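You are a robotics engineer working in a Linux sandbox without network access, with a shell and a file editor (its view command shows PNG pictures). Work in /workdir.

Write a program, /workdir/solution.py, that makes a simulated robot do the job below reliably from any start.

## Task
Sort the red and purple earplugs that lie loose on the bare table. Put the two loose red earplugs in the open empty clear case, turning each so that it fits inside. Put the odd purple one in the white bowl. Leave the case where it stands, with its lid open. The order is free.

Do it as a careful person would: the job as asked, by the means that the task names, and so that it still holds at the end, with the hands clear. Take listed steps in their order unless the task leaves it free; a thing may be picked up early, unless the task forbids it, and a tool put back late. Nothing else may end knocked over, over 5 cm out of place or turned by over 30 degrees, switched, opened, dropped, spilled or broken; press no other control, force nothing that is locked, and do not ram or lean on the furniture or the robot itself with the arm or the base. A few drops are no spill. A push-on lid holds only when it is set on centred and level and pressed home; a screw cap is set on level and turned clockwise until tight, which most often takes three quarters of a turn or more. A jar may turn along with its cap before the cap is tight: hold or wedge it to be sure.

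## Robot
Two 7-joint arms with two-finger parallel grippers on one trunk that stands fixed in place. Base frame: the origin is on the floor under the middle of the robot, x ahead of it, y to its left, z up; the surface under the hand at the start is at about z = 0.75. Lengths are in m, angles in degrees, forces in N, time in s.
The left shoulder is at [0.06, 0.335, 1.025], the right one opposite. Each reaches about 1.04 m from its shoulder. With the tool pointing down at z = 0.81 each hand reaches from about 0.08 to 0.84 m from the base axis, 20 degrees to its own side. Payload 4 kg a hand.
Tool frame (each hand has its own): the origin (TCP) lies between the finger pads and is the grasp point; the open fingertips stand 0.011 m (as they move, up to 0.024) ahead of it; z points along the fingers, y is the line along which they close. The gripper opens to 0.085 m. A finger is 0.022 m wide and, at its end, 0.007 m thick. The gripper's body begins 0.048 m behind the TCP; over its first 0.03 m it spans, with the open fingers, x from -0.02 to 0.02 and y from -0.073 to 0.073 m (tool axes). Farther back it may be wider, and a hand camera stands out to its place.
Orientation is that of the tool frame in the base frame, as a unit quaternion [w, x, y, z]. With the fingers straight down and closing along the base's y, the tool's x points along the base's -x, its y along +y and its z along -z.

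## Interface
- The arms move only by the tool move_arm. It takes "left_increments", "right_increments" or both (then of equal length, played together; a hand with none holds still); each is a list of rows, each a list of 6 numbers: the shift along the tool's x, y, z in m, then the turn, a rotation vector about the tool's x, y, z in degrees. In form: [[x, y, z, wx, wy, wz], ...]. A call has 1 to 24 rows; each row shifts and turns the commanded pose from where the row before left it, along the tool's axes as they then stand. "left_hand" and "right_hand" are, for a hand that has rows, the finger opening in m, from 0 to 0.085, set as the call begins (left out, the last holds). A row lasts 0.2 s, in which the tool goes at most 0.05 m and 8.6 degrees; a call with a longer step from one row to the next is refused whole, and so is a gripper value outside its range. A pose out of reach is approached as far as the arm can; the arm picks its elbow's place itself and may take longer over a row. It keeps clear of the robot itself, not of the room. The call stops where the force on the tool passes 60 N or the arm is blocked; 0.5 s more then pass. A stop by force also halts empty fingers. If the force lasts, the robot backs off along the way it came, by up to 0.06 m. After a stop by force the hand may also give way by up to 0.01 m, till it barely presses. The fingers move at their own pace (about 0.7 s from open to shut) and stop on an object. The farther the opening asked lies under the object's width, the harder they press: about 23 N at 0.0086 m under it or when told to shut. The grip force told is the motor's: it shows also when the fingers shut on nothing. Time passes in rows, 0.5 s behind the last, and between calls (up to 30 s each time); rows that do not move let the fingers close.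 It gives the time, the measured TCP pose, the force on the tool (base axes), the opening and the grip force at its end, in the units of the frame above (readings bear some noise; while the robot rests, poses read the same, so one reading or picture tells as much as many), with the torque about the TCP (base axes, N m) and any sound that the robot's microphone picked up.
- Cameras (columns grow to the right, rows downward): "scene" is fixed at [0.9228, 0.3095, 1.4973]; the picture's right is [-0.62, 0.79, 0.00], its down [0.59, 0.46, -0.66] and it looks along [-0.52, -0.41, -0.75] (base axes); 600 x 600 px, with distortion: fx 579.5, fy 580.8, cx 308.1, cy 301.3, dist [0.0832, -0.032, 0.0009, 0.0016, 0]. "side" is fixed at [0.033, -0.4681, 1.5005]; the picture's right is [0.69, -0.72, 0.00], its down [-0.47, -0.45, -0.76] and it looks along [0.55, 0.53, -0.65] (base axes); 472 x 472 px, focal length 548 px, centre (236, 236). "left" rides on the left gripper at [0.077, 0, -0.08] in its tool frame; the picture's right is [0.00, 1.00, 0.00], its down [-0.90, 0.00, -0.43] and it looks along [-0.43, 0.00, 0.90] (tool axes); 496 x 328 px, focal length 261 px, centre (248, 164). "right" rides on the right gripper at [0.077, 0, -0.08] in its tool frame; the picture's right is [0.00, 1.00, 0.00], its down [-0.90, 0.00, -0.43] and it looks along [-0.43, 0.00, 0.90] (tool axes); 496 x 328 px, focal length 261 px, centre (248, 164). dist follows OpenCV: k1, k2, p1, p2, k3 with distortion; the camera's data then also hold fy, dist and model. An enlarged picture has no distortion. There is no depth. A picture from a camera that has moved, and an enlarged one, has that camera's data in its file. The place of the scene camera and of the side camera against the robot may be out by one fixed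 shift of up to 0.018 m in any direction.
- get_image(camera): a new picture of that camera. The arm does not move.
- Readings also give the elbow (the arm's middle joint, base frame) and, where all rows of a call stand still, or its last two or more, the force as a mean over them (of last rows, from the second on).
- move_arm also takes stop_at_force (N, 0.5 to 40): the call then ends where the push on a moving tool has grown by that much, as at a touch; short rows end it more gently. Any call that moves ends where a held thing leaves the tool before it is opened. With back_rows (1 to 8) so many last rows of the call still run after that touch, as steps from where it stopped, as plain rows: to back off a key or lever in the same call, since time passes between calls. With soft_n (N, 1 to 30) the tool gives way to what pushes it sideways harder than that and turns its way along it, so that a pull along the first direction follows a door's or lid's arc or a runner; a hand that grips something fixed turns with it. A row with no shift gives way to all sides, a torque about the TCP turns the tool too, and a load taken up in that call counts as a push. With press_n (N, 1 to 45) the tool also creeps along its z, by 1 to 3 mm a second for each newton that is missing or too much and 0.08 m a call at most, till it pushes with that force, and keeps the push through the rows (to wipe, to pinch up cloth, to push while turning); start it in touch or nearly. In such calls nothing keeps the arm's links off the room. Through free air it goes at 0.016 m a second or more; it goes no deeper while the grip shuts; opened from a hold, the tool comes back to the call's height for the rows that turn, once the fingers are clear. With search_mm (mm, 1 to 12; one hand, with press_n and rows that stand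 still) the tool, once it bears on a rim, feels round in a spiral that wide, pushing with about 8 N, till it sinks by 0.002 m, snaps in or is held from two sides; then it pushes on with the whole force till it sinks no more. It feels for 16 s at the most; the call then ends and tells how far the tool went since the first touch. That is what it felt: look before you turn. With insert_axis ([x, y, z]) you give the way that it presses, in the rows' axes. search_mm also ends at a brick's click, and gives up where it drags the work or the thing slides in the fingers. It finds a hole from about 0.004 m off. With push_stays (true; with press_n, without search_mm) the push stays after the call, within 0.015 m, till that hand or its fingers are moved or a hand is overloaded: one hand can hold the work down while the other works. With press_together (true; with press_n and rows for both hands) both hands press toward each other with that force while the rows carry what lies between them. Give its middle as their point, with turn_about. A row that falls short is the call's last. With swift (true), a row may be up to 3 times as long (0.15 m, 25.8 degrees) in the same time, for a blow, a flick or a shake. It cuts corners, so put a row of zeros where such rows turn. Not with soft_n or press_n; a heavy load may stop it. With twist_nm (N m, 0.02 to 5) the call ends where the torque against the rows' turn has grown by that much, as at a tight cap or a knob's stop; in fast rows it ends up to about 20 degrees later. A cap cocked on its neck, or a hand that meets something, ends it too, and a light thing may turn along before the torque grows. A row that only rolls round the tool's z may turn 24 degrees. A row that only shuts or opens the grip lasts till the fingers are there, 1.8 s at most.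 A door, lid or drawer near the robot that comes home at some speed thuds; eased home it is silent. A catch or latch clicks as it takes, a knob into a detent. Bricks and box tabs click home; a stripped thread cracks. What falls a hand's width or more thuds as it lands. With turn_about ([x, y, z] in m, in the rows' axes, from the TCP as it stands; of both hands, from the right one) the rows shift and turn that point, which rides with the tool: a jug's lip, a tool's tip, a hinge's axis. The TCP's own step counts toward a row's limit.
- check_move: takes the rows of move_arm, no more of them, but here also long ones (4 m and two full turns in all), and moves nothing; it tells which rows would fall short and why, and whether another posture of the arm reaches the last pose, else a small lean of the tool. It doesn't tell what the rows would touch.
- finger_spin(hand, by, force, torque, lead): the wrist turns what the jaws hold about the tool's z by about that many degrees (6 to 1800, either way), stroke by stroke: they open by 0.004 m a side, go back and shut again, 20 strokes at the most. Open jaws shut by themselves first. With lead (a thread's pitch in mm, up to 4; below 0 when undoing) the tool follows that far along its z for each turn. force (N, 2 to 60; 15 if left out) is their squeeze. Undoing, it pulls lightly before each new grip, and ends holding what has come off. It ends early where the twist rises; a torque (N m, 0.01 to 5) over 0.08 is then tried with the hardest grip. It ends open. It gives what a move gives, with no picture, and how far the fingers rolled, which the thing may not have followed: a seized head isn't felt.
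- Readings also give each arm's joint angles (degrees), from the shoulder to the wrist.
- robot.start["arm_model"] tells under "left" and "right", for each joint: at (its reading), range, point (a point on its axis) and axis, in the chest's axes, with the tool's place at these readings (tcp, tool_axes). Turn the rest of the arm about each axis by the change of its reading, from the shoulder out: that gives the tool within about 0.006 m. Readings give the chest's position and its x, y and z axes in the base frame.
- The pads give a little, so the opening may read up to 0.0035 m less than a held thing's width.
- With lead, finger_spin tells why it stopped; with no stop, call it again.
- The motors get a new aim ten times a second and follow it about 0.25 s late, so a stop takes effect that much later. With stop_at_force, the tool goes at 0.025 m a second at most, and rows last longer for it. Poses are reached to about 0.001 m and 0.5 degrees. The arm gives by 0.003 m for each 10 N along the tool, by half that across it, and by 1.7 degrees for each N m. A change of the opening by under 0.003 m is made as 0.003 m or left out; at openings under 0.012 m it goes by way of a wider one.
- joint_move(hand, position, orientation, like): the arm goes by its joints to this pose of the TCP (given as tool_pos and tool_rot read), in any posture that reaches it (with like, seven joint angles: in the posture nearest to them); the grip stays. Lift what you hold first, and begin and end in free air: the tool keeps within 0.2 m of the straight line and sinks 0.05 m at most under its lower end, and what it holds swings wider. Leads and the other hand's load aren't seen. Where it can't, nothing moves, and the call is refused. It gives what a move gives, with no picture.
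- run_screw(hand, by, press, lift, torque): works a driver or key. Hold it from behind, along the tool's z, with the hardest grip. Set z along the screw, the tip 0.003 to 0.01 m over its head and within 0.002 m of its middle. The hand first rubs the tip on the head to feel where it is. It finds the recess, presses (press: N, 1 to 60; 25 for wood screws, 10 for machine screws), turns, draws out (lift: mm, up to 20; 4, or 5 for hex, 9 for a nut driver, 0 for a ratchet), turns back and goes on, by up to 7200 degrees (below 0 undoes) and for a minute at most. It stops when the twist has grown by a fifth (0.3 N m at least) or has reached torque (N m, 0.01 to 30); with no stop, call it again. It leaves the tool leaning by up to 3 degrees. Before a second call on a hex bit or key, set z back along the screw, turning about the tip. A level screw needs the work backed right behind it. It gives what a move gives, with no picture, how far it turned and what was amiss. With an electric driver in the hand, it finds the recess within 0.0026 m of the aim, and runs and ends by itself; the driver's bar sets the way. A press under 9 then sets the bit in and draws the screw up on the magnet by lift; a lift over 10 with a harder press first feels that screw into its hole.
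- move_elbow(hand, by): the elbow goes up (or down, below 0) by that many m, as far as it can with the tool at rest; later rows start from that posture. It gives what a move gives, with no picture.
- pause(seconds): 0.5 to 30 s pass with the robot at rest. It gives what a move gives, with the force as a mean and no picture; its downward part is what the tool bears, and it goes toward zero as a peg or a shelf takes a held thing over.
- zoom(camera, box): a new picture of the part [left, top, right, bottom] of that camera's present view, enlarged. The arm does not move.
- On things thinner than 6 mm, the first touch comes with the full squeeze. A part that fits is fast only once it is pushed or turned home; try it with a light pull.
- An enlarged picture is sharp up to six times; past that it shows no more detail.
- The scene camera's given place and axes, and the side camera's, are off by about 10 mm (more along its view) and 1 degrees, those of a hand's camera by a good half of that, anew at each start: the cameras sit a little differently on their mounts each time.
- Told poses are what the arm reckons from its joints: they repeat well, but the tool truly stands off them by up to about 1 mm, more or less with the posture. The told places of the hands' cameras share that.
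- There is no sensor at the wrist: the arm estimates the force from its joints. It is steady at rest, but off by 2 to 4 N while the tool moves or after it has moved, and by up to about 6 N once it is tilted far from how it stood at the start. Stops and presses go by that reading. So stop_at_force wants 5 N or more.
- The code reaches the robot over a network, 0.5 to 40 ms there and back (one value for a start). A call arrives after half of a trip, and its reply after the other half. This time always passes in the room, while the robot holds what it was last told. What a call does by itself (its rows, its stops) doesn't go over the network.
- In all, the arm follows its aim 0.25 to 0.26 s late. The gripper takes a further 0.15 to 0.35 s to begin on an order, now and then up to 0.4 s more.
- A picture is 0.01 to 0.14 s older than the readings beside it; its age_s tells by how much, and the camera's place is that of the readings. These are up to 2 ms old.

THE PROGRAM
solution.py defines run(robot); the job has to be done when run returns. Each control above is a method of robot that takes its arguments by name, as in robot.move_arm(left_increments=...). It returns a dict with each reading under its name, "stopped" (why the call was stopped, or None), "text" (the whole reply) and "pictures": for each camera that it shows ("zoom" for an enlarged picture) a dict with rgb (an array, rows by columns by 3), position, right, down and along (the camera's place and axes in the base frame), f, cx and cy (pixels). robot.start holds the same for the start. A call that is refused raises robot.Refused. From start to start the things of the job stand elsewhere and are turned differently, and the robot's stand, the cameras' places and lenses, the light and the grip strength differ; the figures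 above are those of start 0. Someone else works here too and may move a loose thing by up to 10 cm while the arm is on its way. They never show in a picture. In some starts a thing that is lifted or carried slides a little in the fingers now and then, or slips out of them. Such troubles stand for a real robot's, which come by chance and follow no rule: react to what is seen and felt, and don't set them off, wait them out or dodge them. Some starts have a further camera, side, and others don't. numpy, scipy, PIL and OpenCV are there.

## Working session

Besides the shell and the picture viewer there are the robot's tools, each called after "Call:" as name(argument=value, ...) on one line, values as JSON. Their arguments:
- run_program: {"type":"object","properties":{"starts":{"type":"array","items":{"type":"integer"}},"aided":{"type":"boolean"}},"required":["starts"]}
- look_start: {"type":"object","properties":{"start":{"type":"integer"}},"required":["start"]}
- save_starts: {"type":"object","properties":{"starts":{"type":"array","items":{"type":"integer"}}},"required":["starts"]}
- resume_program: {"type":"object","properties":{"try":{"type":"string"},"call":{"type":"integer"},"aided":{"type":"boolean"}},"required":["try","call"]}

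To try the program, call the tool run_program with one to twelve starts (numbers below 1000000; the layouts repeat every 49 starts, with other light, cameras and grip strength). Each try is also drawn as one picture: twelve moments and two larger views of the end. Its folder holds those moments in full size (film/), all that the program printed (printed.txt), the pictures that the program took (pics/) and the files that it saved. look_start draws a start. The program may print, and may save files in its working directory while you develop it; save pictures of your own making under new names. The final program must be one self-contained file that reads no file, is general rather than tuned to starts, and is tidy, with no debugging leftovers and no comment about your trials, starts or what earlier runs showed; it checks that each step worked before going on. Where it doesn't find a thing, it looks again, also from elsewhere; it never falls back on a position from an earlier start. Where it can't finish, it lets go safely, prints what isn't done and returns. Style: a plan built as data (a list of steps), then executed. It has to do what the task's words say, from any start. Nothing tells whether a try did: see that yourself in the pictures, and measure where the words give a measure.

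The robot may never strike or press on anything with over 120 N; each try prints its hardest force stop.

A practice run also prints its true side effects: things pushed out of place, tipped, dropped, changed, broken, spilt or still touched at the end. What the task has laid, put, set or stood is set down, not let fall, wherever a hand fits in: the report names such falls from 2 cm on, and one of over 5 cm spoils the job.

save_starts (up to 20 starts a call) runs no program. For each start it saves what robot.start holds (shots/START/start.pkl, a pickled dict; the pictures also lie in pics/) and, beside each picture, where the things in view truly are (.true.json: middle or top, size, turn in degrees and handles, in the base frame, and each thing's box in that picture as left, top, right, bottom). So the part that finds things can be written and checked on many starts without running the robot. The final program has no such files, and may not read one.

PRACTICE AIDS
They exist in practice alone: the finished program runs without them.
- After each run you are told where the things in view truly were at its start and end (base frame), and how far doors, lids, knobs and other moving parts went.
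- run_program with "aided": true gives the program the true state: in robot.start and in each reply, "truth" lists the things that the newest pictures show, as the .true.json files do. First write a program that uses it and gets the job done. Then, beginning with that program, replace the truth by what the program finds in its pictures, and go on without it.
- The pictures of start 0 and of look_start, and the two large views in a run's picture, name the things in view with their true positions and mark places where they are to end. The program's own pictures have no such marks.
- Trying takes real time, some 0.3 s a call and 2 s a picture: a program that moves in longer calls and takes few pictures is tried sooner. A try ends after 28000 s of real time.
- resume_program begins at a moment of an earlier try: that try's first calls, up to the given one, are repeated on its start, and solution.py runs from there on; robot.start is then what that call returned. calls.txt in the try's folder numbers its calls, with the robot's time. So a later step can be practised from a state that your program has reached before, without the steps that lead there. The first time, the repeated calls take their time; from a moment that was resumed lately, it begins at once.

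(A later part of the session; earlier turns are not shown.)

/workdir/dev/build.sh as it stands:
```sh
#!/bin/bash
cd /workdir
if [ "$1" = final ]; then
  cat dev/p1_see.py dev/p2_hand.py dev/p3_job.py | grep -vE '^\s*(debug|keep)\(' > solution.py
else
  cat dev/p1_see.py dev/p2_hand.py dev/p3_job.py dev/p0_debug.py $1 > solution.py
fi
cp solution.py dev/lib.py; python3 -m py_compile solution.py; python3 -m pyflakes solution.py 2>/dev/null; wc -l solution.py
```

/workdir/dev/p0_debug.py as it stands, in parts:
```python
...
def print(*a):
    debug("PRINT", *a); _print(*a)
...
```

```bash
cd /workdir && sed -n 860,1296p solution.py
```

```text
DEEDS = 24  # at most, for one step
PRESSES = 3  # at most, before a plug is taken off the case again
OVERVIEW = (0.04, 0.0, 0.19)  # where a thing lies from the fingertips, for a wide look
CLOSE_UP = (0.015, 0.0, 0.06)  # and for a close one
CLOSE_YAWS = ((-45, 45), (-20, 65), (-65, 20))  # after each setback the next pair is taken
SWEEP = ((0.52, 0.0), (0.74, 0.0), (0.74, 0.28), (0.52, 0.28), (0.52, -0.25), (0.74, -0.25),
         (0.88, -0.12), (0.88, 0.15), (0.40, 0.15), (0.40, -0.15), (0.62, 0.45))
LOOKING_OPENING = 0.022
CARRY_HEIGHT = TABLE + 0.05
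OVER_BOWL = BOWL_RIM + 0.01
PRESS_LEVEL = PACKED_TOP + 0.0003
STANDOFF = 0.002  # between the fingers and a plug, before a push
HANDOVER = np.array([0.54, 0.0])  # in easy reach of both hands
KEEP_AWAY = 0.16  # from the case and the bowl, when a plug is laid on the table
CASE_SURE = 0.05  # score in a close picture
CASE_HINT = 0.012  # and in a wide one
BOWL_SURE = 0.3


@dataclass
class Step:
    goal: str
    colour: str
    home: str
    count: int  # of plugs in this colour that lie in the home after the step


PLAN = [
    Step("the purple earplug in the white bowl", "purple", "bowl", 1),
    Step("the first red earplug in the case", "red", "case", 1),
    Step("the second red earplug in the case", "red", "case", 2),
    Step("the purple earplug still in the white bowl", "purple", "bowl", 1),
]


class Job:
    """What is known of the table, and the deeds that the steps are made of."""

    def __init__(self, robot):
        self.robot = robot
        self.hands = [Hand(robot, "left"), Hand(robot, "right")]
        self.overviews = []
        self.leads = {"red": [], "purple": [], "case": [], "bowl": []}  # where to look first
        self.case = self.bowl = None
        self.inspector = {}  # the hand that last looked into each home
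        self.checked = set()  # homes that have been looked into since anything happened to them
        self.at_home = {"case": [], "bowl": []}  # plugs last seen lying in their home
        self.astray = []  # red plugs on or against the case
        self.slots = []
        self.carrier = self.grip = None
        self.misses = []  # poses in which a grip failed
        self.setbacks = self.presses = 0

    # -- finding things

    def take(self, hand):
        for other in self.hands:
            if other is not hand:
                other.withdraw()
        return hand

    def handiest(self, point):
        return self.take(min(self.hands, key=lambda hand: gap(hand.shoulder, point) + 0.12 * hand.parked))

    def overview(self, hand, point):
        hand.travel(hand.aimed_at(at_height(point, TABLE), OVERVIEW), tolerance=0.01)
        self.overviews.append(hand.look())
        return self.overviews[-1]

    def loose_plugs(self, view, colour):
        return [plug for plug, _ in find_plugs(view, colour) if plug.doubt < 2
                and all(gap(plug.centre, packed.centre) > 0.02 for packed in self.at_home["case"])]

    def survey(self, kinds):
        """Note where the fixed cameras show these kinds of things."""
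        for hand in self.hands:
            hand.withdraw()
        views = [View(self.robot.get_image(camera=camera)["pictures"][camera])
                 for camera in ("scene", "side") if camera in self.robot.start["pictures"]]
        for kind in kinds:
            self.leads[kind] = []
            for view in views:
                if kind == "case":
                    places = [case.centre for case in find_cases(view, *WORK_AREA)[:6]]
                elif kind == "bowl":
                    places = [find_bowl(view, *WORK_AREA)[0]]
                else:
                    places = [plug.centre for plug in sorted(self.loose_plugs(view, kind), key=lambda p: p.doubt)]
                for place in places:
                    if all(gap(place, lead) > 0.05 for lead in self.leads[kind]):
                        self.leads[kind].append(place)

    def places_to_look(self, kind):
        """Where the thing was last seen, then where the fixed cameras see it, then all over the table."""
        yield from list(self.leads[kind])
        self.survey([kind])
        yield from list(self.leads[kind])
        yield from (at_height(place, TABLE) for place in SWEEP)

    def remember(self, kind, place):
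        self.leads[kind] = [place] + [lead for lead in self.leads[kind] if gap(lead, place) > 0.03]

    def forget(self, kind, place):
        self.leads[kind] = [lead for lead in self.leads[kind] if gap(lead, place) > 0.03]

    def find_plug(self, colour):
        for lead in self.places_to_look(colour):
            plugs = self.loose_plugs(self.overview(self.handiest(lead), lead), colour)
            self.forget(colour, lead)
            if plugs:
                plugs.sort(key=lambda plug: plug.doubt + 5 * gap(plug.centre, lead), reverse=True)
                for plug in plugs:
                    self.remember(colour, plug.centre)
                return plugs[-1]
        raise Setback(f"no loose {colour} earplug is to be seen")

    def close_looks(self, hand, point, radius):
        views = []
        for yaw in CLOSE_YAWS[self.setbacks % len(CLOSE_YAWS)]:
            hand.travel(hand.aimed_at(point, CLOSE_UP, yaw))
            views.append(hand.zoom(point, radius))
        return views

    def inspect_bowl(self, hand):
        """Locate the bowl and see whether the purple plug lies in it."""
        for lead in self.places_to_look("bowl"):
            view = self.overview(self.take(hand), lead)
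            centre, score = find_bowl(view, lead[:2] - 0.15, lead[:2] + 0.15)
            if score > BOWL_SURE / 2 and gap(centre, lead) > 0.05:
                view = self.overview(hand, centre)
                centre, score = find_bowl(view, centre[:2] - 0.05, centre[:2] + 0.05)
            if score > BOWL_SURE:
                self.bowl = centre
                self.remember("bowl", centre)
                self.at_home["bowl"] = [plug for plug, _ in find_plugs(view, "purple", BOWL_FLOOR + PLUG_RADIUS)
                                        if gap(plug.centre, centre) < BOWL_RADIUS - 0.015
                                        and plug.doubt < 2 and plug.bare < 0.3]
                return
        raise Setback("the white bowl is not to be seen")

    def case_near(self, hand, point):
        """The case, if two close pictures show it at the point, and those pictures lined up on its rim."""
        views = self.close_looks(hand, at_height(point, CASE_RIM), 0.05)
        guesses = [case for view in views for case in find_cases(view, point[:2] - 0.02, point[:2] + 0.02, 3)]
        if not guesses:
            return None
        pairs = [[fit_case(view, guess, 1.0) for view in views] for guess in guesses]
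        guess = max(pairs, key=lambda pair: pair[0].score + pair[1].score)[0]
        a, b = fits = [fit_case(view, guess) for view in views]
        if min(a.score, b.score) < CASE_SURE or gap(a.centre, b.centre) > 0.003:
            return None
        case = Case((a.centre + b.centre) / 2, (a.yaw + b.yaw) / 2, min(a.score, b.score))
        return case, [view.placed(case.world(fit.local(view.position)), view.axes @ turn(fit.yaw - case.yaw))
                      for view, fit in zip(views, fits)]

    def inspect_case(self, hand):
        """Locate the case and see which red plugs lie in it or have caught on it."""
        found = self.case and self.case_near(self.take(hand), self.case.centre)
        places = self.places_to_look("case")
        while not found:
            lead = next(places, None)
            if lead is None:
                raise Setback("the open case is not to be seen")
            guesses = find_cases(self.overview(self.take(hand), lead), lead[:2] - 0.15, lead[:2] + 0.15)
            if guesses and guesses[0].score > CASE_HINT:
                found = self.case_near(hand, guesses[0].centre)
        self.case, views = found
        self.remember("case", self.case.centre)
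        plugs = plugs_near(views, "red", at_height(self.case.centre, PACKED_LEVEL), 0.032)
        tolerance = 0.0052 if self.presses else 0.004  # a press has just been down to the level of a flat plug
        self.at_home["case"] = [plug.lying_at(PACKED_LEVEL) for plug in plugs if self.case.holds(plug, tolerance)]
        self.astray = [plug for plug in plugs if not self.case.holds(plug, tolerance)]
        self.forget("red", self.case.centre)
        if len(self.at_home["case"]) < 2:
            self.slots = free_slots(self.case, self.at_home["case"])

    def inspect(self, hand, home):
        self.inspector[home] = hand
        {"bowl": self.inspect_bowl, "case": self.inspect_case}[home](hand)
        self.checked.add(home)

    # -- handling a plug

    def release_for(self, hand, grip, home):
        """The pose in which to let the held plug go in its home, or None if it cannot go there as it is held."""
        if not self.leads[home]:
            return None
        place = self.leads[home][0]
        if home == "bowl":
            yaw = bearing(place - hand.shoulder) - grip.held.yaw
            return plan_release(hand, grip, [(place, yaw, 0.0)], Ground(BOWL_FLOOR + 0.002), max_lean=28)
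        if not grip.square:
            return None
        case = self.case or Case(place, 0.0)
        slots = self.slots or free_slots(case, [])
        return plan_release(hand, grip, slots, Ground(CASE_FLOOR, case, self.at_home["case"]), max_tilt=16)

    def best_hand(self, plug, home):
        """The hand that grips the plug best, and whether it can take it home without setting it down."""
        choices = []
        for hand in self.hands:
            grip = plan_grip(hand, plug, Ground(TABLE), self.overviews[-1:], self.misses)
            release = grip and self.release_for(hand, grip, home)
            cost = ((grip.cost if grip else 100 + gap(hand.shoulder, plug.centre))
                    + (np.linalg.norm(release.lean) / 6 if release else 8)
                    + (0.0 if hand.calibrated else 1.5 + 20 * plug.doubt) + 0.5 * hand.parked)
            choices.append((cost, hand, release is not None))
        _, hand, direct = min(choices, key=lambda choice: choice[0])
        return self.take(hand), direct

    def measure(self, hand, rough):
        """The plug as close pictures show it, and the other plugs round it."""
        seen = [plug for plug, _ in find_plugs(self.overview(hand, rough.centre), rough.colour, rough.centre[2])]
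        rough = min((plug for plug in seen if plug.doubt < 2), key=lambda plug: gap(plug.centre, rough.centre),
                    default=rough)
        views = self.close_looks(hand, rough.centre, 0.04)
        plugs = [plug.lying_at(PLUG_LEVEL) if plug.points()[:, 2].max() < PLUG_LEVEL + PLUG_RADIUS + 0.003 else plug
                 for plug in plugs_near(views, rough.colour, rough.centre, 0.025)]
        if not plugs:
            raise Setback(f"the {rough.colour} earplug is no longer where it was")
        plug, *others = sorted(plugs, key=lambda plug: gap(plug.centre, rough.centre))
        strangers = [plug for plug, _ in find_plugs(views[0], "purple" if plug.colour == "red" else "red")]
        return plug, others, strangers

    def pick(self, hand, plug, others=(), strangers=()):
        """Grip the measured plug and lift it."""
        self.remember(plug.colour, plug.centre)
        ground = Ground(max(TABLE, plug.points()[:, 2].min() - 0.001), self.case, (*others, *strangers))
        grip = plan_grip(hand, plug, ground, self.overviews[-1:], self.misses)
        if grip is None:
            raise Setback(f"the {hand.name} hand finds no grip on the {plug.colour} earplug")
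        hand.set_opening(grip.opening)
        hand.travel(grip.pose.backed_up_to(max(CARRY_HEIGHT, grip.pose.tip[2] + 0.035)))
        view = hand.zoom(plug.centre, 0.03)
        patches = [pixels for seen, pixels in find_plugs(view, plug.colour, plug.centre[2])
                   if gap(seen.centre, plug.centre) < 0.02]
        now = patches and fit_plugs([(view, np.vstack(patches))], [plug, *others])[0][0]
        if not now or gap(now.centre, plug.centre) > 0.004 or abs(wrap(now.yaw - plug.yaw, 180)) > 12:
            raise Setback(f"the {plug.colour} earplug has moved")
        if hand.ease_to(grip.pose.shifted(now.centre - plug.centre)) > 0.004:
            self.misses.append(grip.pose)
            raise Setback(f"the fingers met something beside the {plug.colour} earplug")
        hand.close_on(grip.width)
        if not hand.holding:
            self.misses.append(grip.pose)
            raise Setback(f"the fingers closed beside the {plug.colour} earplug")
        self.carrier, self.grip = hand, grip
        self.forget(plug.colour, plug.centre)
        hand.move(hand.above(hand.pose, max(CARRY_HEIGHT, hand.pose.tip[2] + 0.015)), step=0.015)
        self.check_grip()

    def check_grip(self):
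        if not self.carrier.holding:
            raise Setback(f"the {self.grip.held.colour} earplug has left the fingers")

    def carry(self, goal):
        """Take the held plug to the goal, low over the table."""
        hand = self.carrier
        way = np.linspace(hand.pose.tip, goal.tip, 30)
        past_bowl = any(gap(point, bowl) < BOWL_RADIUS + 0.04 for point in way for bowl in self.leads["bowl"][:1])
        hand.travel(goal, OVER_BOWL if past_bowl else CARRY_HEIGHT, step=0.025)
        self.check_grip()

    def release(self, pose):
        """Lower the held plug to the pose, let it go and lift the hand."""
        hand, grip = self.carrier, self.grip
        if hand.ease_to(pose) > 0.01:
            raise Setback(f"the {grip.held.colour} earplug could not be lowered all the way")
        self.open_hand()

    def open_hand(self):
        hand, held = self.carrier, self.grip.held
        self.remember(held.colour, at_height(hand.pose.world(held.centre), PLUG_LEVEL))
        self.carrier = self.grip = None
        hand.set_opening(hand.opening + RELEASE_PLAY)
        hand.move(hand.above(hand.pose, max(TRAVEL_HEIGHT, hand.pose.tip[2])), step=0.012)

    def set_down(self, near):
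        """Lay the held plug on a free part of the table, close to this place."""
        spots = table_grid((0.44, -0.25), (0.70, 0.25), 0.01, TABLE).reshape(-1, 3)
        surroundings = spots[:, None] + at_height(np.vstack([circle(r, 16) for r in (0.01, 0.025, 0.04, 0.055)]), 0.0)
        cost = 3 * (1 - seen_free(self.overviews[-8:], surroundings).mean(axis=1))
        cost += np.linalg.norm(spots[:, :2] - near[:2], axis=1)
        for lead in self.leads["case"][:1] + self.leads["bowl"][:1]:
            cost += 8 * np.maximum(KEEP_AWAY - np.linalg.norm(spots[:, :2] - lead[:2], axis=1), 0.0)
        places = [(spots[cost.argmin()], yaw - self.grip.held.yaw, 0.0) for yaw in (-30, 0, 30)]
        pose = plan_release(self.carrier, self.grip, places, Ground(TABLE))
        if pose is None:
            raise Setback("there is no place in reach to lay the earplug down")
        self.carry(pose.raised_to(CARRY_HEIGHT))
        self.release(pose)

    def put_in_bowl(self, pose):
        self.carry(pose.raised_to(OVER_BOWL))
        centre, score = find_bowl(self.carrier.look(), self.bowl[:2] - 0.05, self.bowl[:2] + 0.05)
        if score < BOWL_SURE or gap(centre, self.bowl) > 0.01:
            raise Setback("the bowl has moved")
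        self.release(pose)

    def put_in_case(self, pose):
        hand = self.carrier
        self.carry(pose.backed_up_to(CARRY_HEIGHT).shifted(-0.02 * pose.axes[:, 0] * [1, 1, 0]))
        case = fit_case(hand.zoom(self.case.centre, 0.05), self.case)
        if case.score < 0.6 * self.case.score or gap(case.centre, self.case.centre) > 0.003:
            raise Setback("the case has moved")
        correction = case.centre - self.case.centre
        hand.move(pose.shifted(correction + [0.0, 0.0, 0.014]), step=0.015)
        self.check_grip()
        self.presses = 0
        self.release(pose.shifted(correction))

    def bring_home(self, home):
        """Put the held plug in its home or, if it cannot go there as it is held, where it can be taken better."""
        pose = self.release_for(self.carrier, self.grip, home) if home in self.checked else None
        if pose is None:
            self.set_down(HANDOVER)
            return
        self.checked.discard(home)
        {"bowl": self.put_in_bowl, "case": self.put_in_case}[home](pose)

    def push(self, hand, spot, shift):
        """Lower the shut fingers at the spot, at most to the top of a plug that lies flat, and move them by the shift."""
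        self.checked.discard("case")
        pose = plan_push(hand, spot, shift, Ground(PRESS_LEVEL - CLEARANCE, self.case))
        hand.set_opening(0.0)
        hand.travel(pose.shifted([0.0, 0.0, 0.015]), CARRY_HEIGHT, tolerance=0.0015)
        short = hand.ease_to(pose)
        if shift.any() and short < 0.004:
            hand.ease_to(hand.pose.shifted(shift))
        hand.move(hand.above(hand.pose, CARRY_HEIGHT), step=0.012)

    def press_home(self, hand, plug):
        """Push a plug that has caught on the case's wall inward, then press it down."""
        self.presses += 1
        points = plug.points()
        room = self.case.room(points)
        way = self.case.inward(points[room.argmin()])
        moved = np.zeros(3)
        if room.min() < 0.002:
            moved = way * (0.0035 - room.min())
            self.push(hand, foremost(points, -way) - STANDOFF * way, moved + STANDOFF * way)
        self.push(hand, (points[points[:, 2].argmax()] + plug.centre) / 2 + moved, np.zeros(3))

    def tidy_case(self, hand):
        """Get a plug that is astray at the case to lie right or, where pressing is of no use, take it off again."""
        plug, *others = sorted(self.astray, key=lambda plug: -plug.centre[2]) + self.at_home["case"]
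        sunk = self.case.room(plug.centre[None])[0] > 0 and plug.centre[2] < CASE_RIM + PLUG_RADIUS - 0.0005
        if sunk and self.presses < PRESSES:
            self.press_home(hand, plug)
        else:
            self.presses = 0
            self.pick(hand, plug, others)
            self.checked.discard("case")
            self.set_down(self.case.centre)

    def let_go(self):
        """Free the hand after a setback: lay the plug on a free spot or, failing that, right under the hand."""
        hand = self.carrier
        if hand is None:
            return
        with suppress(Setback):
            hand.play(hand.REST)
            if hand.holding:
                self.set_down(hand.pose.tip)
        with suppress(Setback):
            if self.carrier and hand.holding:
                hand.ease_to(Ground(TABLE, self.case).lowest(hand.pose, finger_points(SQUEEZE, self.grip.opening)))
            if self.carrier:
                self.open_hand()

    # -- carrying out the plan

    def is_done(self, step):
        return step.home in self.checked and len(self.at_home[step.home]) >= step.count

    def fetch(self, step):
        rough = self.find_plug(step.colour)
        hand, direct = self.best_hand(rough, step.home)
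        if not hand.calibrated:
            hand.calibrate(rough)
        if step.home not in self.checked and (direct or not self.leads[step.home]):
            self.inspect(hand, step.home)
        hand.set_opening(LOOKING_OPENING)
        self.pick(hand, *self.measure(self.take(hand), rough))
        self.bring_home(step.home)

    def advance(self, step):
        """Do the deed that comes next on the way to the step's goal."""
        if step.home in self.inspector and step.home not in self.checked:
            self.inspect(self.inspector[step.home], step.home)
        elif step.home == "case" and self.astray:
            self.tidy_case(self.take(self.inspector["case"]))
        else:
            self.fetch(step)

    def carry_out(self, step):
        self.checked.intersection_update([step.home])
        for _ in range(DEEDS):
            if self.is_done(step):
                break
            try:
                self.advance(step)
            except (Setback, ValueError, cv2.error) as setback:  # the latter two: a picture with nothing to fit
                print(f"{step.goal}: {setback}")
                self.setbacks += 1
                self.checked.discard(step.home)
                self.let_go()
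        return self.is_done(step)

    def begin(self):
        for hand in self.hands:
            with suppress(Setback):
                hand.go_to_park()
                hand.set_opening(LOOKING_OPENING)
        with suppress(Setback):
            self.survey(self.leads)

    def finish(self):
        self.let_go()
        for hand in self.hands * 2:
            with suppress(Setback):
                hand.withdraw()


def run(robot):
    job = Job(robot)
    job.begin()
    done = []
    try:
        for step in PLAN:
            if job.carry_out(step):
                done.append(step)
    finally:
        job.finish()
        for step in PLAN:
            print(f"{'done' if step in done else 'NOT DONE'}: {step.goal}")
```

```bash
cd /workdir && cat > dev/lint.py <<'E'
import ast,re,sys,collections
src=open('solution.py').read()
t=ast.parse(src)
loads=collections.Counter()
for n in ast.walk(t):
    if isinstance(n,ast.Name) and isinstance(n.ctx,ast.Load): loads[n.id]+=1
    if isinstance(n,ast.Attribute) and isinstance(n.ctx,ast.Load): loads[n.attr]+=1
for n in ast.walk(t):
    if isinstance(n,(ast.Import,ast.ImportFrom)):
        for a in n.names:
            if not loads[(a.asname or a.name)]: print('unused import',a.name)
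    if isinstance(n,(ast.FunctionDef,ast.ClassDef)) and not loads[n.name] and not n.name.startswith('__'): print('unused def',n.name)
    if isinstance(n,ast.Attribute) and isinstance(n.ctx,ast.Store) and not loads[n.attr]: print('unused attr',n.attr)
    if isinstance(n,ast.FunctionDef):
        l={m.id for m in ast.walk(n) if isinstance(m,ast.Name) and isinstance(m.ctx,ast.Load)}
        s={m.id for m in ast.walk(n) if isinstance(m,ast.Name) and isinstance(m.ctx,ast.Store)}|{a.arg for a in n.args.args}
        for x in s-l-{'_','self','cls'}: print('unused local',n.name,x)
for n in t.body:
    if isinstance(n,ast.Assign):
        for m in ast.walk(n):
            if isinstance(m,ast.Name) and isinstance(m.ctx,ast.Store) and not loads[m.id]: print('unused const',m.id)
for i,l in enumerate(src.splitlines(),1):
    if len(l)>120: print('long',i,len(l))
    if re.search(r'open\(|pickle|truth|debug|keep\(',l): print('?',i,l)
E
python3 dev/lint.py; grep -nE '^\s*(debug|keep)\(' dev/p*.py | wc -l
```

```text
long 1182 122
23
```

```bash
cd /workdir && sed -i 's/"""Lower the shut fingers at the spot, at most to the top of a plug that lies flat, and move them by the shift."""/"""Lower the shut fingers at the spot, at most to the top of a flat-lying plug, and move them by the shift."""/' dev/p3_job.py && dev/build.sh final && python3 dev/lint.py; cp solution.py dev/final_v1.py
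```

```text
1296 solution.py
```

Call:
run_program(starts=[30,31,32,33,34,35,36,37,38])

```text
start 30: the program ran to its end; ended at 194 s after 111 calls; force stops 0; side effects: none; picture: runs/019_start30/film.png
truly, at the start (base frame, m): earplug middle [0.518, 0.055, 0.755], turned -126.0 degrees; spare case middle [0.49, -0.039, 0.755], turned 177.0 degrees; earplug middle [0.595, 0.141, 0.755], turned 148.0 degrees; earplug middle [0.485, 0.278, 0.755], turned -55.0 degrees; bowl middle [0.738, 0.011, 0.773], turned 96.0 degrees; case lid middle [0.488, -0.075, 0.767], turned to 145.3 degrees (shut 0.0, open 170.0); case lid middle [0.694, -0.113, 0.784], turned to -0.0 degrees (shut 0.0, open 170.0); earplug middle [0.693, -0.106, 0.775], turned -177.0 degrees; earplug middle [0.694, -0.12, 0.775], turned 3.0 degrees; case lid middle [0.695, -0.15, 0.784], turned to -0.0 degrees (shut 0.0, open 170.0); earplug case middle [0.694, -0.113, 0.773], turned -90.0 degrees; earplug middle [0.689, -0.152, 0.775], turned -79.0 degrees; case lid middle [0.694, -0.109, 0.766], turned to -0.0 degrees (shut 0.0, open 170.0); earplug middle [0.686, -0.111, 0.758], turned -81.0 degrees; earplug case middle [0.695, -0.15, 0.773], turned -172.0 degrees; earplug middle [0.702, -0.149, 0.775], turned 101.0 degrees
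truly, at the end (base frame, m): earplug middle [0.482, -0.036, 0.757], turned -91.0 degrees; spare case middle [0.49, -0.039, 0.755], turned 177.0 degrees; earplug middle [0.497, -0.041, 0.757], turned 92.0 degrees; earplug middle [0.738, 0.011, 0.762], turned -25.0 degrees; bowl middle [0.738, 0.011, 0.773], turned 96.0 degrees; jar lid middle [0.63, -0.45, 0.859], turned 180.0 degrees; spare zip bag middle [0.577, 0.553, 0.751]; knobbed jar middle [0.63, -0.45, 0.8], turned 180.0 degrees; sorting tray middle [0.58, 0.28, 0.761], turned -88.0 degrees
truly, parts that move: case lid turns from 0 (shut) to 170 (open) degrees: 145.3 at the start, 145.3 to 145.3 on the way, 145.3 at the end; case lid turns from 0 (shut) to 170 (open) degrees: -0 at the start, -0 to -0 on the way, -0 at the end; case lid turns from 0 (shut) to 170 (open) degrees: -0 at the start, -0 to -0 on the way, -0 at the end; case lid turns from 0 (shut) to 170 (open) degrees: -0 at the start, -0 to -0 on the way, -0 at the end; kitchen scale tare button slides from 0 (shut) to 2 (open) mm: -0 at the start, -0 to -0 on the way, -0 at the end; case lid turns from 0 (shut) to 170 (open) degrees: 145.3 at the start, 145.3 to 145.3 on the way, 145.3 at the end; case lid turns from 0 (shut) to 170 (open) degrees: -0 at the start, -0 to -0 on the way, -0 at the end; case lid turns from 0 (shut) to 170 (open) degrees: -0 at the start, -0 to -0 on the way, -0 at the end
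done: the purple earplug in the white bowl
done: the first red earplug in the case
done: the second red earplug in the case
done: the purple earplug still in the white bowl

start 31: the program ran to its end; ended at 200 s after 110 calls; force stops 0; side effects: none; picture: runs/019_start31/film.png
truly, at the start (base frame, m): earplug middle [0.582, 0.0, 0.755], turned -47.0 degrees; spare case middle [0.545, -0.113, 0.755], turned 114.0 degrees; earplug middle [0.647, 0.151, 0.755], turned 138.0 degrees; earplug middle [0.819, 0.131, 0.755], turned 49.0 degrees; bowl middle [0.608, -0.258, 0.773], turned -150.0 degrees; case lid middle [0.512, -0.128, 0.767], turned to 145.3 degrees (shut 0.0, open 170.0); sorting tray middle [0.63, 0.28, 0.761], turned -88.0 degrees; jar lid middle [0.68, -0.45, 0.859], turned 180.0 degrees
truly, at the end (base frame, m): earplug middle [0.54, -0.107, 0.757], turned 26.0 degrees; spare case middle [0.545, -0.113, 0.755], turned 114.0 degrees; earplug middle [0.55, -0.118, 0.757], turned -155.0 degrees; earplug middle [0.606, -0.26, 0.762], turned -49.0 degrees; bowl middle [0.608, -0.258, 0.773], turned -150.0 degrees; jar lid middle [0.68, -0.45, 0.859], turned 180.0 degrees; knobbed jar middle [0.68, -0.45, 0.8], turned 180.0 degrees; sorting tray middle [0.63, 0.28, 0.761], turned -88.0 degrees; case lid middle [0.512, -0.128, 0.767], turned to 145.4 degrees (shut 0.0, open 170.0)
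truly, parts that move: case lid turns from 0 (shut) to 170 (open) degrees: 145.3 at the start, -0 to 145.4 on the way, 145.4 at the end; case lid turns from 0 (shut) to 170 (open) degrees: -0 at the start, -0 to -0 on the way, -0 at the end; case lid turns from 0 (shut) to 170 (open) degrees: -0 at the start, -0 to -0 on the way, -0 at the end; case lid turns from 0 (shut) to 170 (open) degrees: -0 at the start, -0 to -0 on the way, -0 at the end; case lid turns from 0 (shut) to 170 (open) degrees: -0 at the start, -0 to -0 on the way, -0 at the end; case lid turns from 0 (shut) to 170 (open) degrees: 145.3 at the start, 145.3 to 145.4 on the way, 145.4 at the end; case lid turns from 0 (shut) to 170 (open) degrees: -0 at the start, -0 to -0 on the way, -0 at the end; case lid turns from 0 (shut) to 170 (open) degrees: -0 at the start, -0 to -0 on the way, -0 at the end
done: the purple earplug in the white bowl
done: the first red earplug in the case
done: the second red earplug in the case
done: the purple earplug still in the white bowl

start 32: the program ran to its end; ended at 272 s after 150 calls; force stops 0; side effects: none; picture: runs/019_start32/film.png
truly, at the start (base frame, m): earplug middle [0.473, 0.112, 0.755], turned -112.0 degrees; spare case middle [0.539, 0.064, 0.755], turned -99.0 degrees; earplug middle [0.803, 0.223, 0.755], turned 177.0 degrees; earplug middle [0.72, 0.189, 0.755], turned 119.0 degrees; bowl middle [0.547, -0.118, 0.773], turned -93.0 degrees; sorting tray middle [0.58, 0.33, 0.761], turned -88.0 degrees; case lid middle [0.574, 0.058, 0.767], turned to 145.3 degrees (shut 0.0, open 170.0); earplug middle [0.764, 0.295, 0.76]; earplug middle [0.755, 0.341, 0.76]; case lid middle [0.695, -0.1, 0.784], turned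 to -0.0 degrees (shut 0.0, open 170.0); earplug middle [0.689, -0.102, 0.775], turned -79.0 degrees; case lid middle [0.694, -0.063, 0.784], turned to -0.0 degrees (shut 0.0, open 170.0); sorting tray middle [0.78, 0.33, 0.761], turned -93.0 degrees; earplug middle [0.694, -0.07, 0.775], turned 3.0 degrees; earplug middle [0.766, 0.386, 0.76]; jar lid middle [0.63, -0.4, 0.859], turned 180.0 degrees
truly, at the end (base frame, m): earplug middle [0.539, 0.055, 0.757], turned 171.0 degrees; spare case middle [0.539, 0.064, 0.755], turned -99.0 degrees; earplug middle [0.543, 0.07, 0.757], turned 173.0 degrees; earplug middle [0.547, -0.119, 0.762], turned 138.0 degrees; bowl middle [0.547, -0.118, 0.773], turned -93.0 degrees; jar lid middle [0.63, -0.4, 0.859], turned 180.0 degrees; knobbed jar middle [0.63, -0.4, 0.8], turned 180.0 degrees; spare zip bag middle [0.577, 0.603, 0.751]; sorting tray middle [0.58, 0.33, 0.761], turned -88.0 degrees
truly, parts that move: case lid turns from 0 (shut) to 170 (open) degrees: 145.3 at the start, 145.3 to 145.3 on the way, 145.3 at the end; case lid turns from 0 (shut) to 170 (open) degrees: -0 at the start, -0 to -0 on the way, -0 at the end; case lid turns from 0 (shut) to 170 (open) degrees: -0 at the start, -0 to -0 on the way, -0 at the end; kitchen scale tare button slides from 0 (shut) to 2 (open) mm: -0 at the start, -0 to -0 on the way, -0 at the end; case lid turns from 0 (shut) to 170 (open) degrees: -0 at the start, -0 to -0 on the way, -0 at the end; case lid turns from 0 (shut) to 170 (open) degrees: 145.3 at the start, 145.3 to 145.3 on the way, 145.3 at the end; case lid turns from 0 (shut) to 170 (open) degrees: -0 at the start, -0 to -0 on the way, -0 at the end; case lid turns from 0 (shut) to 170 (open)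 degrees: -0 at the start, -0 to -0 on the way, -0 at the end
the second red earplug in the case: the fingers met something beside the red earplug
done: the purple earplug in the white bowl
done: the first red earplug in the case
done: the second red earplug in the case
done: the purple earplug still in the white bowl

start 33: the program ran to its end; ended at 238 s after 130 calls; force stops 0; side effects: none; picture: runs/019_start33/film.png
truly, at the start (base frame, m): earplug middle [0.865, -0.092, 0.755], turned -149.0 degrees; spare case middle [0.539, 0.055, 0.755], turned 166.0 degrees; earplug middle [0.692, 0.155, 0.755], turned 130.0 degrees; earplug middle [0.546, 0.388, 0.755], turned -163.0 degrees; bowl middle [0.547, -0.18, 0.773], turned 164.0 degrees; case lid middle [0.531, 0.02, 0.767], turned to 145.3 degrees (shut 0.0, open 170.0); case lid middle [0.744, -0.113, 0.784], turned to -0.0 degrees (shut 0.0, open 170.0); sorting tray middle [0.63, 0.28, 0.761], turned -88.0 degrees; case lid middle [0.745, -0.15, 0.784], turned to -0.0 degrees (shut 0.0, open 170.0); earplug middle [0.739, -0.152, 0.775], turned -79.0 degrees; earplug middle [0.743, -0.106, 0.775], turned -177.0 degrees; earplug middle [0.744, -0.12, 0.775], turned 3.0 degrees; earplug case middle [0.744, -0.113, 0.773], turned -90.0 degrees; earplug middle [0.736, -0.111, 0.758], turned -81.0 degrees; case lid middle [0.744, -0.109, 0.766], turned to -0.0 degrees (shut 0.0, open 170.0); earplug case middle [0.745, -0.15, 0.773], turned -172.0 degrees
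truly, at the end (base frame, m): earplug middle [0.546, 0.051, 0.757], turned -100.0 degrees; spare case middle [0.539, 0.055, 0.755], turned 166.0 degrees; earplug middle [0.533, 0.059, 0.757], turned -103.0 degrees; earplug middle [0.55, -0.18, 0.762], turned 132.0 degrees; bowl middle [0.547, -0.18, 0.773], turned 164.0 degrees; jar lid middle [0.68, -0.45, 0.859], turned 180.0 degrees; spare zip bag middle [0.627, 0.553, 0.751]; knobbed jar middle [0.68, -0.45, 0.8], turned 180.0 degrees; sorting tray middle [0.63, 0.28, 0.761], turned -88.0 degrees
truly, parts that move: case lid turns from 0 (shut) to 170 (open) degrees: 145.3 at the start, 145.3 to 145.3 on the way, 145.3 at the end; case lid turns from 0 (shut) to 170 (open) degrees: -0 at the start, -0 to -0 on the way, -0 at the end; case lid turns from 0 (shut) to 170 (open) degrees: -0 at the start, -0 to -0 on the way, -0 at the end; case lid turns from 0 (shut) to 170 (open) degrees: -0 at the start, -0 to -0 on the way, -0 at the end; kitchen scale tare button slides from 0 (shut) to 2 (open) mm: -0 at the start, -0 to -0 on the way, -0 at the end; case lid turns from 0 (shut) to 170 (open) degrees: 145.3 at the start, 145.3 to 145.3 on the way, 145.3 at the end; case lid turns from 0 (shut) to 170 (open) degrees: -0 at the start, -0 to -0 on the way, -0 at the end; case lid turns from 0 (shut) to 170 (open) degrees: -0 at the start, -0 to -0 on the way, -0 at the end
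done: the purple earplug in the white bowl
done: the first red earplug in the case
done: the second red earplug in the case
done: the purple earplug still in the white bowl

start 34: the program ran to its end; ended at 270 s after 144 calls; force stops 0; side effects: none; picture: runs/019_start34/film.png
truly, at the start (base frame, m): earplug middle [0.79, -0.114, 0.755], turned 174.0 degrees; spare case middle [0.73, -0.033, 0.755], turned 168.0 degrees; earplug middle [0.663, 0.103, 0.755], turned -51.0 degrees; earplug middle [0.655, 0.066, 0.755], turned -176.0 degrees; bowl middle [0.48, -0.144, 0.773], turned 52.0 degrees; sorting tray middle [0.58, 0.23, 0.761], turned -88.0 degrees; case lid middle [0.694, -0.163, 0.784], turned to -0.0 degrees (shut 0.0, open 170.0); case lid middle [0.696, -0.2, 0.784], turned to -0.0 degrees (shut 0.0, open 170.0); earplug middle [0.689, -0.202, 0.775], turned -79.0 degrees; earplug middle [0.694, -0.169, 0.775], turned 3.0 degrees; earplug middle [0.693, -0.156, 0.775], turned -177.0 degrees; earplug case middle [0.694, -0.163, 0.773], turned -90.0 degrees; earplug case middle [0.696, -0.2, 0.773], turned -172.0 degrees; earplug middle [0.702, -0.198, 0.775], turned 101.0 degrees; case lid middle [0.694, -0.159, 0.766], turned to -0.0 degrees (shut 0.0, open 170.0); earplug middle [0.686, -0.161, 0.758], turned -81.0 degrees
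truly, at the end (base frame, m): earplug middle [0.738, -0.03, 0.757], turned -105.0 degrees; spare case middle [0.73, -0.03, 0.755], turned 166.0 degrees; earplug middle [0.723, -0.031, 0.757], turned 76.0 degrees; earplug middle [0.482, -0.147, 0.762], turned 129.0 degrees; bowl middle [0.48, -0.144, 0.773], turned 53.0 degrees; jar lid middle [0.63, -0.5, 0.859], turned 180.0 degrees; spare zip bag middle [0.577, 0.503, 0.751]; knobbed jar middle [0.63, -0.5, 0.8], turned 180.0 degrees; sorting tray middle [0.58, 0.23, 0.761], turned -88.0 degrees
truly, parts that move: case lid turns from 0 (shut) to 170 (open) degrees: -0 at the start, -0 to -0 on the way, -0 at the end; case lid turns from 0 (shut) to 170 (open) degrees: -0 at the start, -0 to -0 on the way, -0 at the end; case lid turns from 0 (shut) to 170 (open) degrees: -0 at the start, -0 to -0 on the way, -0 at the end; kitchen scale tare button slides from 0 (shut) to 2 (open) mm: -0 at the start, -0 to -0 on the way, -0 at the end; case lid turns from 0 (shut) to 170 (open) degrees: 145.3 at the start, 145.3 to 145.3 on the way, 145.3 at the end; case lid turns from 0 (shut) to 170 (open) degrees: 145.3 at the start, 145.3 to 145.3 on the way, 145.3 at the end; case lid turns from 0 (shut) to 170 (open) degrees: -0 at the start, -0 to -0 on the way, -0 at the end; case lid turns from 0 (shut) to 170 (open) degrees: -0 at the start, -0 to -0 on the way, -0 at the end
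done: the purple earplug in the white bowl
done: the first red earplug in the case
done: the second red earplug in the case
done: the purple earplug still in the white bowl

start 35: the program ran to its end; ended at 224 s after 128 calls; force stops 0; side effects: none; picture: runs/019_start35/film.png
truly, at the start (base frame, m): earplug middle [0.489, -0.019, 0.755], turned -121.0 degrees; spare case middle [0.516, 0.036, 0.755], turned 179.0 degrees; earplug middle [0.478, 0.083, 0.755], turned -131.0 degrees; earplug middle [0.688, 0.142, 0.755], turned 169.0 degrees; bowl middle [0.538, -0.236, 0.773], turned 107.0 degrees; sorting tray middle [0.58, 0.23, 0.761], turned -88.0 degrees; case lid middle [0.694, -0.163, 0.784], turned to -0.0 degrees (shut 0.0, open 170.0); case lid middle [0.695, -0.2, 0.784], turned to -0.0 degrees (shut 0.0, open 170.0); earplug middle [0.689, -0.202, 0.775], turned -79.0 degrees; earplug middle [0.694, -0.17, 0.775], turned 3.0 degrees; earplug middle [0.693, -0.156, 0.775], turned -177.0 degrees; case lid middle [0.516, 0.0, 0.767], turned to 145.3 degrees (shut 0.0, open 170.0); earplug case middle [0.694, -0.163, 0.773], turned -90.0 degrees; earplug case middle [0.695, -0.2, 0.773], turned -172.0 degrees; earplug middle [0.702, -0.199, 0.775], turned 101.0 degrees; case lid middle [0.694, -0.159, 0.766], turned to -0.0 degrees (shut 0.0, open 170.0)
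truly, at the end (base frame, m): earplug middle [0.524, 0.036, 0.757], turned 90.0 degrees; spare case middle [0.517, 0.037, 0.755], turned 177.0 degrees; earplug middle [0.51, 0.039, 0.757], turned -94.0 degrees; earplug middle [0.538, -0.237, 0.762], turned 130.0 degrees; bowl middle [0.538, -0.236, 0.773], turned 107.0 degrees; spare zip bag middle [0.577, 0.503, 0.751]; knobbed jar middle [0.63, -0.5, 0.8], turned 180.0 degrees; sorting tray middle [0.58, 0.23, 0.761], turned -88.0 degrees; kitchen scale tare button middle [0.729, 0.445, 0.769], slid to -0.0 (shut 0.0, open 0.002)
truly, parts that move: case lid turns from 0 (shut) to 170 (open) degrees: -0 at the start, -0 to -0 on the way, -0 at the end; case lid turns from 0 (shut) to 170 (open) degrees: -0 at the start, -0 to -0 on the way, -0 at the end; case lid turns from 0 (shut) to 170 (open) degrees: 145.3 at the start, 145.3 to 145.3 on the way, 145.3 at the end; case lid turns from 0 (shut) to 170 (open) degrees: -0 at the start, -0 to -0 on the way, -0 at the end; case lid turns from 0 (shut) to 170 (open) degrees: -0 at the start, -0 to -0 on the way, -0 at the end; kitchen scale tare button slides from 0 (shut) to 2 (open) mm: -0 at the start, -0 to -0 on the way, -0 at the end; case lid turns from 0 (shut) to 170 (open) degrees: 145.3 at the start, 145.3 to 145.5 on the way, 145.5 at the end; case lid turns from 0 (shut) to 170 (open) degrees: -0 at the start, -0 to -0 on the way, -0 at the end
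done: the purple earplug in the white bowl
done: the first red earplug in the case
done: the second red earplug in the case
done: the purple earplug still in the white bowl

start 36: the program ran to its end; ended at 197 s after 110 calls; force stops 0; side effects: none; picture: runs/019_start36/film.png
truly, at the start (base frame, m): earplug middle [0.474, -0.056, 0.755], turned -149.0 degrees; spare case middle [0.523, 0.046, 0.755], turned -55.0 degrees; earplug middle [0.843, 0.13, 0.755], turned -167.0 degrees; earplug middle [0.666, 0.195, 0.755], turned -66.0 degrees; bowl middle [0.567, -0.153, 0.773], turned -90.0 degrees; sorting tray middle [0.58, 0.28, 0.761], turned -88.0 degrees; case lid middle [0.552, 0.066, 0.767], turned to 145.3 degrees (shut 0.0, open 170.0); case lid middle [0.695, -0.15, 0.784], turned to -0.0 degrees (shut 0.0, open 170.0); earplug middle [0.689, -0.152, 0.775], turned -79.0 degrees; case lid middle [0.694, -0.113, 0.784], turned to -0.0 degrees (shut 0.0, open 170.0); earplug middle [0.694, -0.12, 0.775], turned 3.0 degrees; earplug case middle [0.695, -0.15, 0.773], turned -172.0 degrees; earplug middle [0.693, -0.106, 0.775], turned -177.0 degrees; earplug middle [0.702, -0.149, 0.775], turned 101.0 degrees; earplug case middle [0.694, -0.113, 0.773], turned -90.0 degrees; case lid middle [0.695, -0.146, 0.766], turned to -0.0 degrees (shut 0.0, open 170.0)
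truly, at the end (base frame, m): earplug middle [0.53, 0.042, 0.757], turned -147.0 degrees; spare case middle [0.523, 0.046, 0.755], turned -55.0 degrees; earplug middle [0.521, 0.052, 0.757], turned -146.0 degrees; earplug middle [0.565, -0.153, 0.762], turned -44.0 degrees; bowl middle [0.567, -0.153, 0.773], turned -90.0 degrees; jar lid middle [0.63, -0.45, 0.859], turned 180.0 degrees; spare zip bag middle [0.577, 0.553, 0.751]; knobbed jar middle [0.63, -0.45, 0.8], turned 180.0 degrees; sorting tray middle [0.58, 0.28, 0.761], turned -88.0 degrees
truly, parts that move: case lid turns from 0 (shut) to 170 (open) degrees: 145.3 at the start, 145.3 to 145.4 on the way, 145.4 at the end; case lid turns from 0 (shut) to 170 (open) degrees: -0 at the start, -0 to -0 on the way, -0 at the end; case lid turns from 0 (shut) to 170 (open) degrees: -0 at the start, -0 to -0 on the way, -0 at the end; case lid turns from 0 (shut) to 170 (open) degrees: -0 at the start, -0 to -0 on the way, -0 at the end; case lid turns from 0 (shut) to 170 (open) degrees: 145.3 at the start, -0 to 145.4 on the way, 145.4 at the end; case lid turns from 0 (shut) to 170 (open) degrees: -0 at the start, -0 to -0 on the way, -0 at the end; case lid turns from 0 (shut) to 170 (open) degrees: -0 at the start, -0 to -0 on the way, -0 at the end; case lid turns from 0 (shut) to 170 (open) degrees: -0 at the start, -0 to -0 on the way, -0 at the end
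done: the purple earplug in the white bowl
done: the first red earplug in the case
done: the second red earplug in the case
done: the purple earplug still in the white bowl

start 37: the program ran to its end; ended at 268 s after 149 calls; force stops 0; side effects: none; picture: runs/019_start37/film.png
truly, at the start (base frame, m): earplug middle [0.885, 0.075, 0.755], turned 172.0 degrees; spare case middle [0.791, -0.026, 0.755], turned -109.0 degrees; earplug middle [0.924, 0.12, 0.755], turned 91.0 degrees; earplug middle [0.737, 0.276, 0.755], turned 113.0 degrees; bowl middle [0.585, -0.072, 0.773], turned 80.0 degrees; jar lid middle [0.68, -0.45, 0.859], turned 180.0 degrees; case lid middle [0.745, -0.15, 0.784], turned to -0.0 degrees (shut 0.0, open 170.0); earplug middle [0.739, -0.152, 0.775], turned -79.0 degrees; sorting tray middle [0.63, 0.28, 0.761], turned -88.0 degrees; case lid middle [0.744, -0.113, 0.784], turned to -0.0 degrees (shut 0.0, open 170.0); earplug case middle [0.745, -0.15, 0.773], turned -172.0 degrees; case lid middle [0.747, -0.187, 0.766], turned to -0.0 degrees (shut 0.0, open 170.0); earplug middle [0.752, -0.149, 0.775], turned 101.0 degrees; earplug middle [0.744, -0.12, 0.775], turned 3.0 degrees; earplug middle [0.741, -0.189, 0.758], turned -80.0 degrees; case lid middle [0.745, -0.146, 0.766], turned to -0.0 degrees (shut 0.0, open 170.0)
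truly, at the end (base frame, m): earplug middle [0.788, -0.033, 0.757], turned 163.0 degrees; spare case middle [0.791, -0.026, 0.755], turned -109.0 degrees; earplug middle [0.791, -0.017, 0.757], turned -19.0 degrees; earplug middle [0.583, -0.073, 0.762], turned 142.0 degrees; bowl middle [0.585, -0.072, 0.773], turned 80.0 degrees; jar lid middle [0.68, -0.45, 0.859], turned 180.0 degrees; spare zip bag middle [0.627, 0.553, 0.751]; knobbed jar middle [0.68, -0.45, 0.8], turned 180.0 degrees; sorting tray middle [0.63, 0.28, 0.761], turned -88.0 degrees
truly, parts that move: case lid turns from 0 (shut) to 170 (open) degrees: -0 at the start, -0 to -0 on the way, -0 at the end; case lid turns from 0 (shut) to 170 (open) degrees: -0 at the start, -0 to -0 on the way, -0 at the end; case lid turns from 0 (shut) to 170 (open) degrees: -0 at the start, -0 to -0 on the way, -0 at the end; case lid turns from 0 (shut) to 170 (open) degrees: -0 at the start, -0 to -0 on the way, -0 at the end; kitchen scale tare button slides from 0 (shut) to 2 (open) mm: -0 at the start, -0 to -0 on the way, -0 at the end; case lid turns from 0 (shut) to 170 (open) degrees: 145.3 at the start, 145.3 to 145.3 on the way, 145.3 at the end; case lid turns from 0 (shut) to 170 (open) degrees: -0 at the start, -0 to -0 on the way, -0 at the end; case lid turns from 0 (shut) to 170 (open) degrees: 145.3 at the start, 145.3 to 145.3 on the way, 145.3 at the end
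done: the purple earplug in the white bowl
done: the first red earplug in the case
done: the second red earplug in the case
done: the purple earplug still in the white bowl

start 38: the program ran to its end; ended at 195 s after 110 calls; force stops 0; side effects: none; picture: runs/019_start38/film.png
truly, at the start (base frame, m): earplug middle [0.69, 0.065, 0.755], turned -153.0 degrees; spare case middle [0.591, 0.091, 0.755], turned -90.0 degrees; earplug middle [0.626, 0.214, 0.755], turned -105.0 degrees; earplug middle [0.587, 0.18, 0.755], turned -50.0 degrees; bowl middle [0.57, -0.245, 0.773], turned -70.0 degrees; sorting tray middle [0.58, 0.33, 0.761], turned -88.0 degrees; case lid middle [0.627, 0.091, 0.767], turned to 145.3 degrees (shut 0.0, open 170.0); earplug middle [0.764, 0.295, 0.76]; jar lid middle [0.63, -0.4, 0.859], turned 180.0 degrees; earplug middle [0.755, 0.341, 0.76]; sorting tray middle [0.78, 0.33, 0.761], turned -93.0 degrees; earplug middle [0.806, 0.281, 0.76]; earplug middle [0.766, 0.386, 0.76]; case lid middle [0.694, -0.063, 0.784], turned to -0.0 degrees (shut 0.0, open 170.0); earplug middle [0.799, 0.324, 0.76]; earplug middle [0.693, -0.056, 0.775], turned -177.0 degrees
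truly, at the end (base frame, m): earplug middle [0.593, 0.083, 0.757], turned -179.0 degrees; spare case middle [0.591, 0.091, 0.755], turned -90.0 degrees; earplug middle [0.593, 0.097, 0.757], turned -179.0 degrees; earplug middle [0.566, -0.246, 0.762], turned -48.0 degrees; bowl middle [0.57, -0.245, 0.773], turned -70.0 degrees; jar lid middle [0.63, -0.4, 0.859], turned 180.0 degrees; knobbed jar middle [0.63, -0.4, 0.8], turned 180.0 degrees; spare zip bag middle [0.577, 0.603, 0.751]; sorting tray middle [0.58, 0.33, 0.761], turned -88.0 degrees
truly, parts that move: case lid turns from 0 (shut) to 170 (open) degrees: 145.3 at the start, 145.3 to 145.4 on the way, 145.4 at the end; case lid turns from 0 (shut) to 170 (open) degrees: -0 at the start, -0 to -0 on the way, -0 at the end; case lid turns from 0 (shut) to 170 (open) degrees: -0 at the start, -0 to -0 on the way, -0 at the end; case lid turns from 0 (shut) to 170 (open) degrees: -0 at the start, -0 to -0 on the way, -0 at the end; kitchen scale tare button slides from 0 (shut) to 2 (open) mm: -0 at the start, -0 to -0 on the way, -0 at the end; case lid turns from 0 (shut) to 170 (open) degrees: -0 at the start, -0 to -0 on the way, -0 at the end; case lid turns from 0 (shut) to 170 (open) degrees: 145.3 at the start, 145.3 to 145.4 on the way, 145.4 at the end; case lid turns from 0 (shut) to 170 (open) degrees: -0 at the start, -0 to -0 on the way, -0 at the end
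done: the purple earplug in the white bowl
done: the first red earplug in the case
done: the second red earplug in the case
done: the purple earplug still in the white bowl
```

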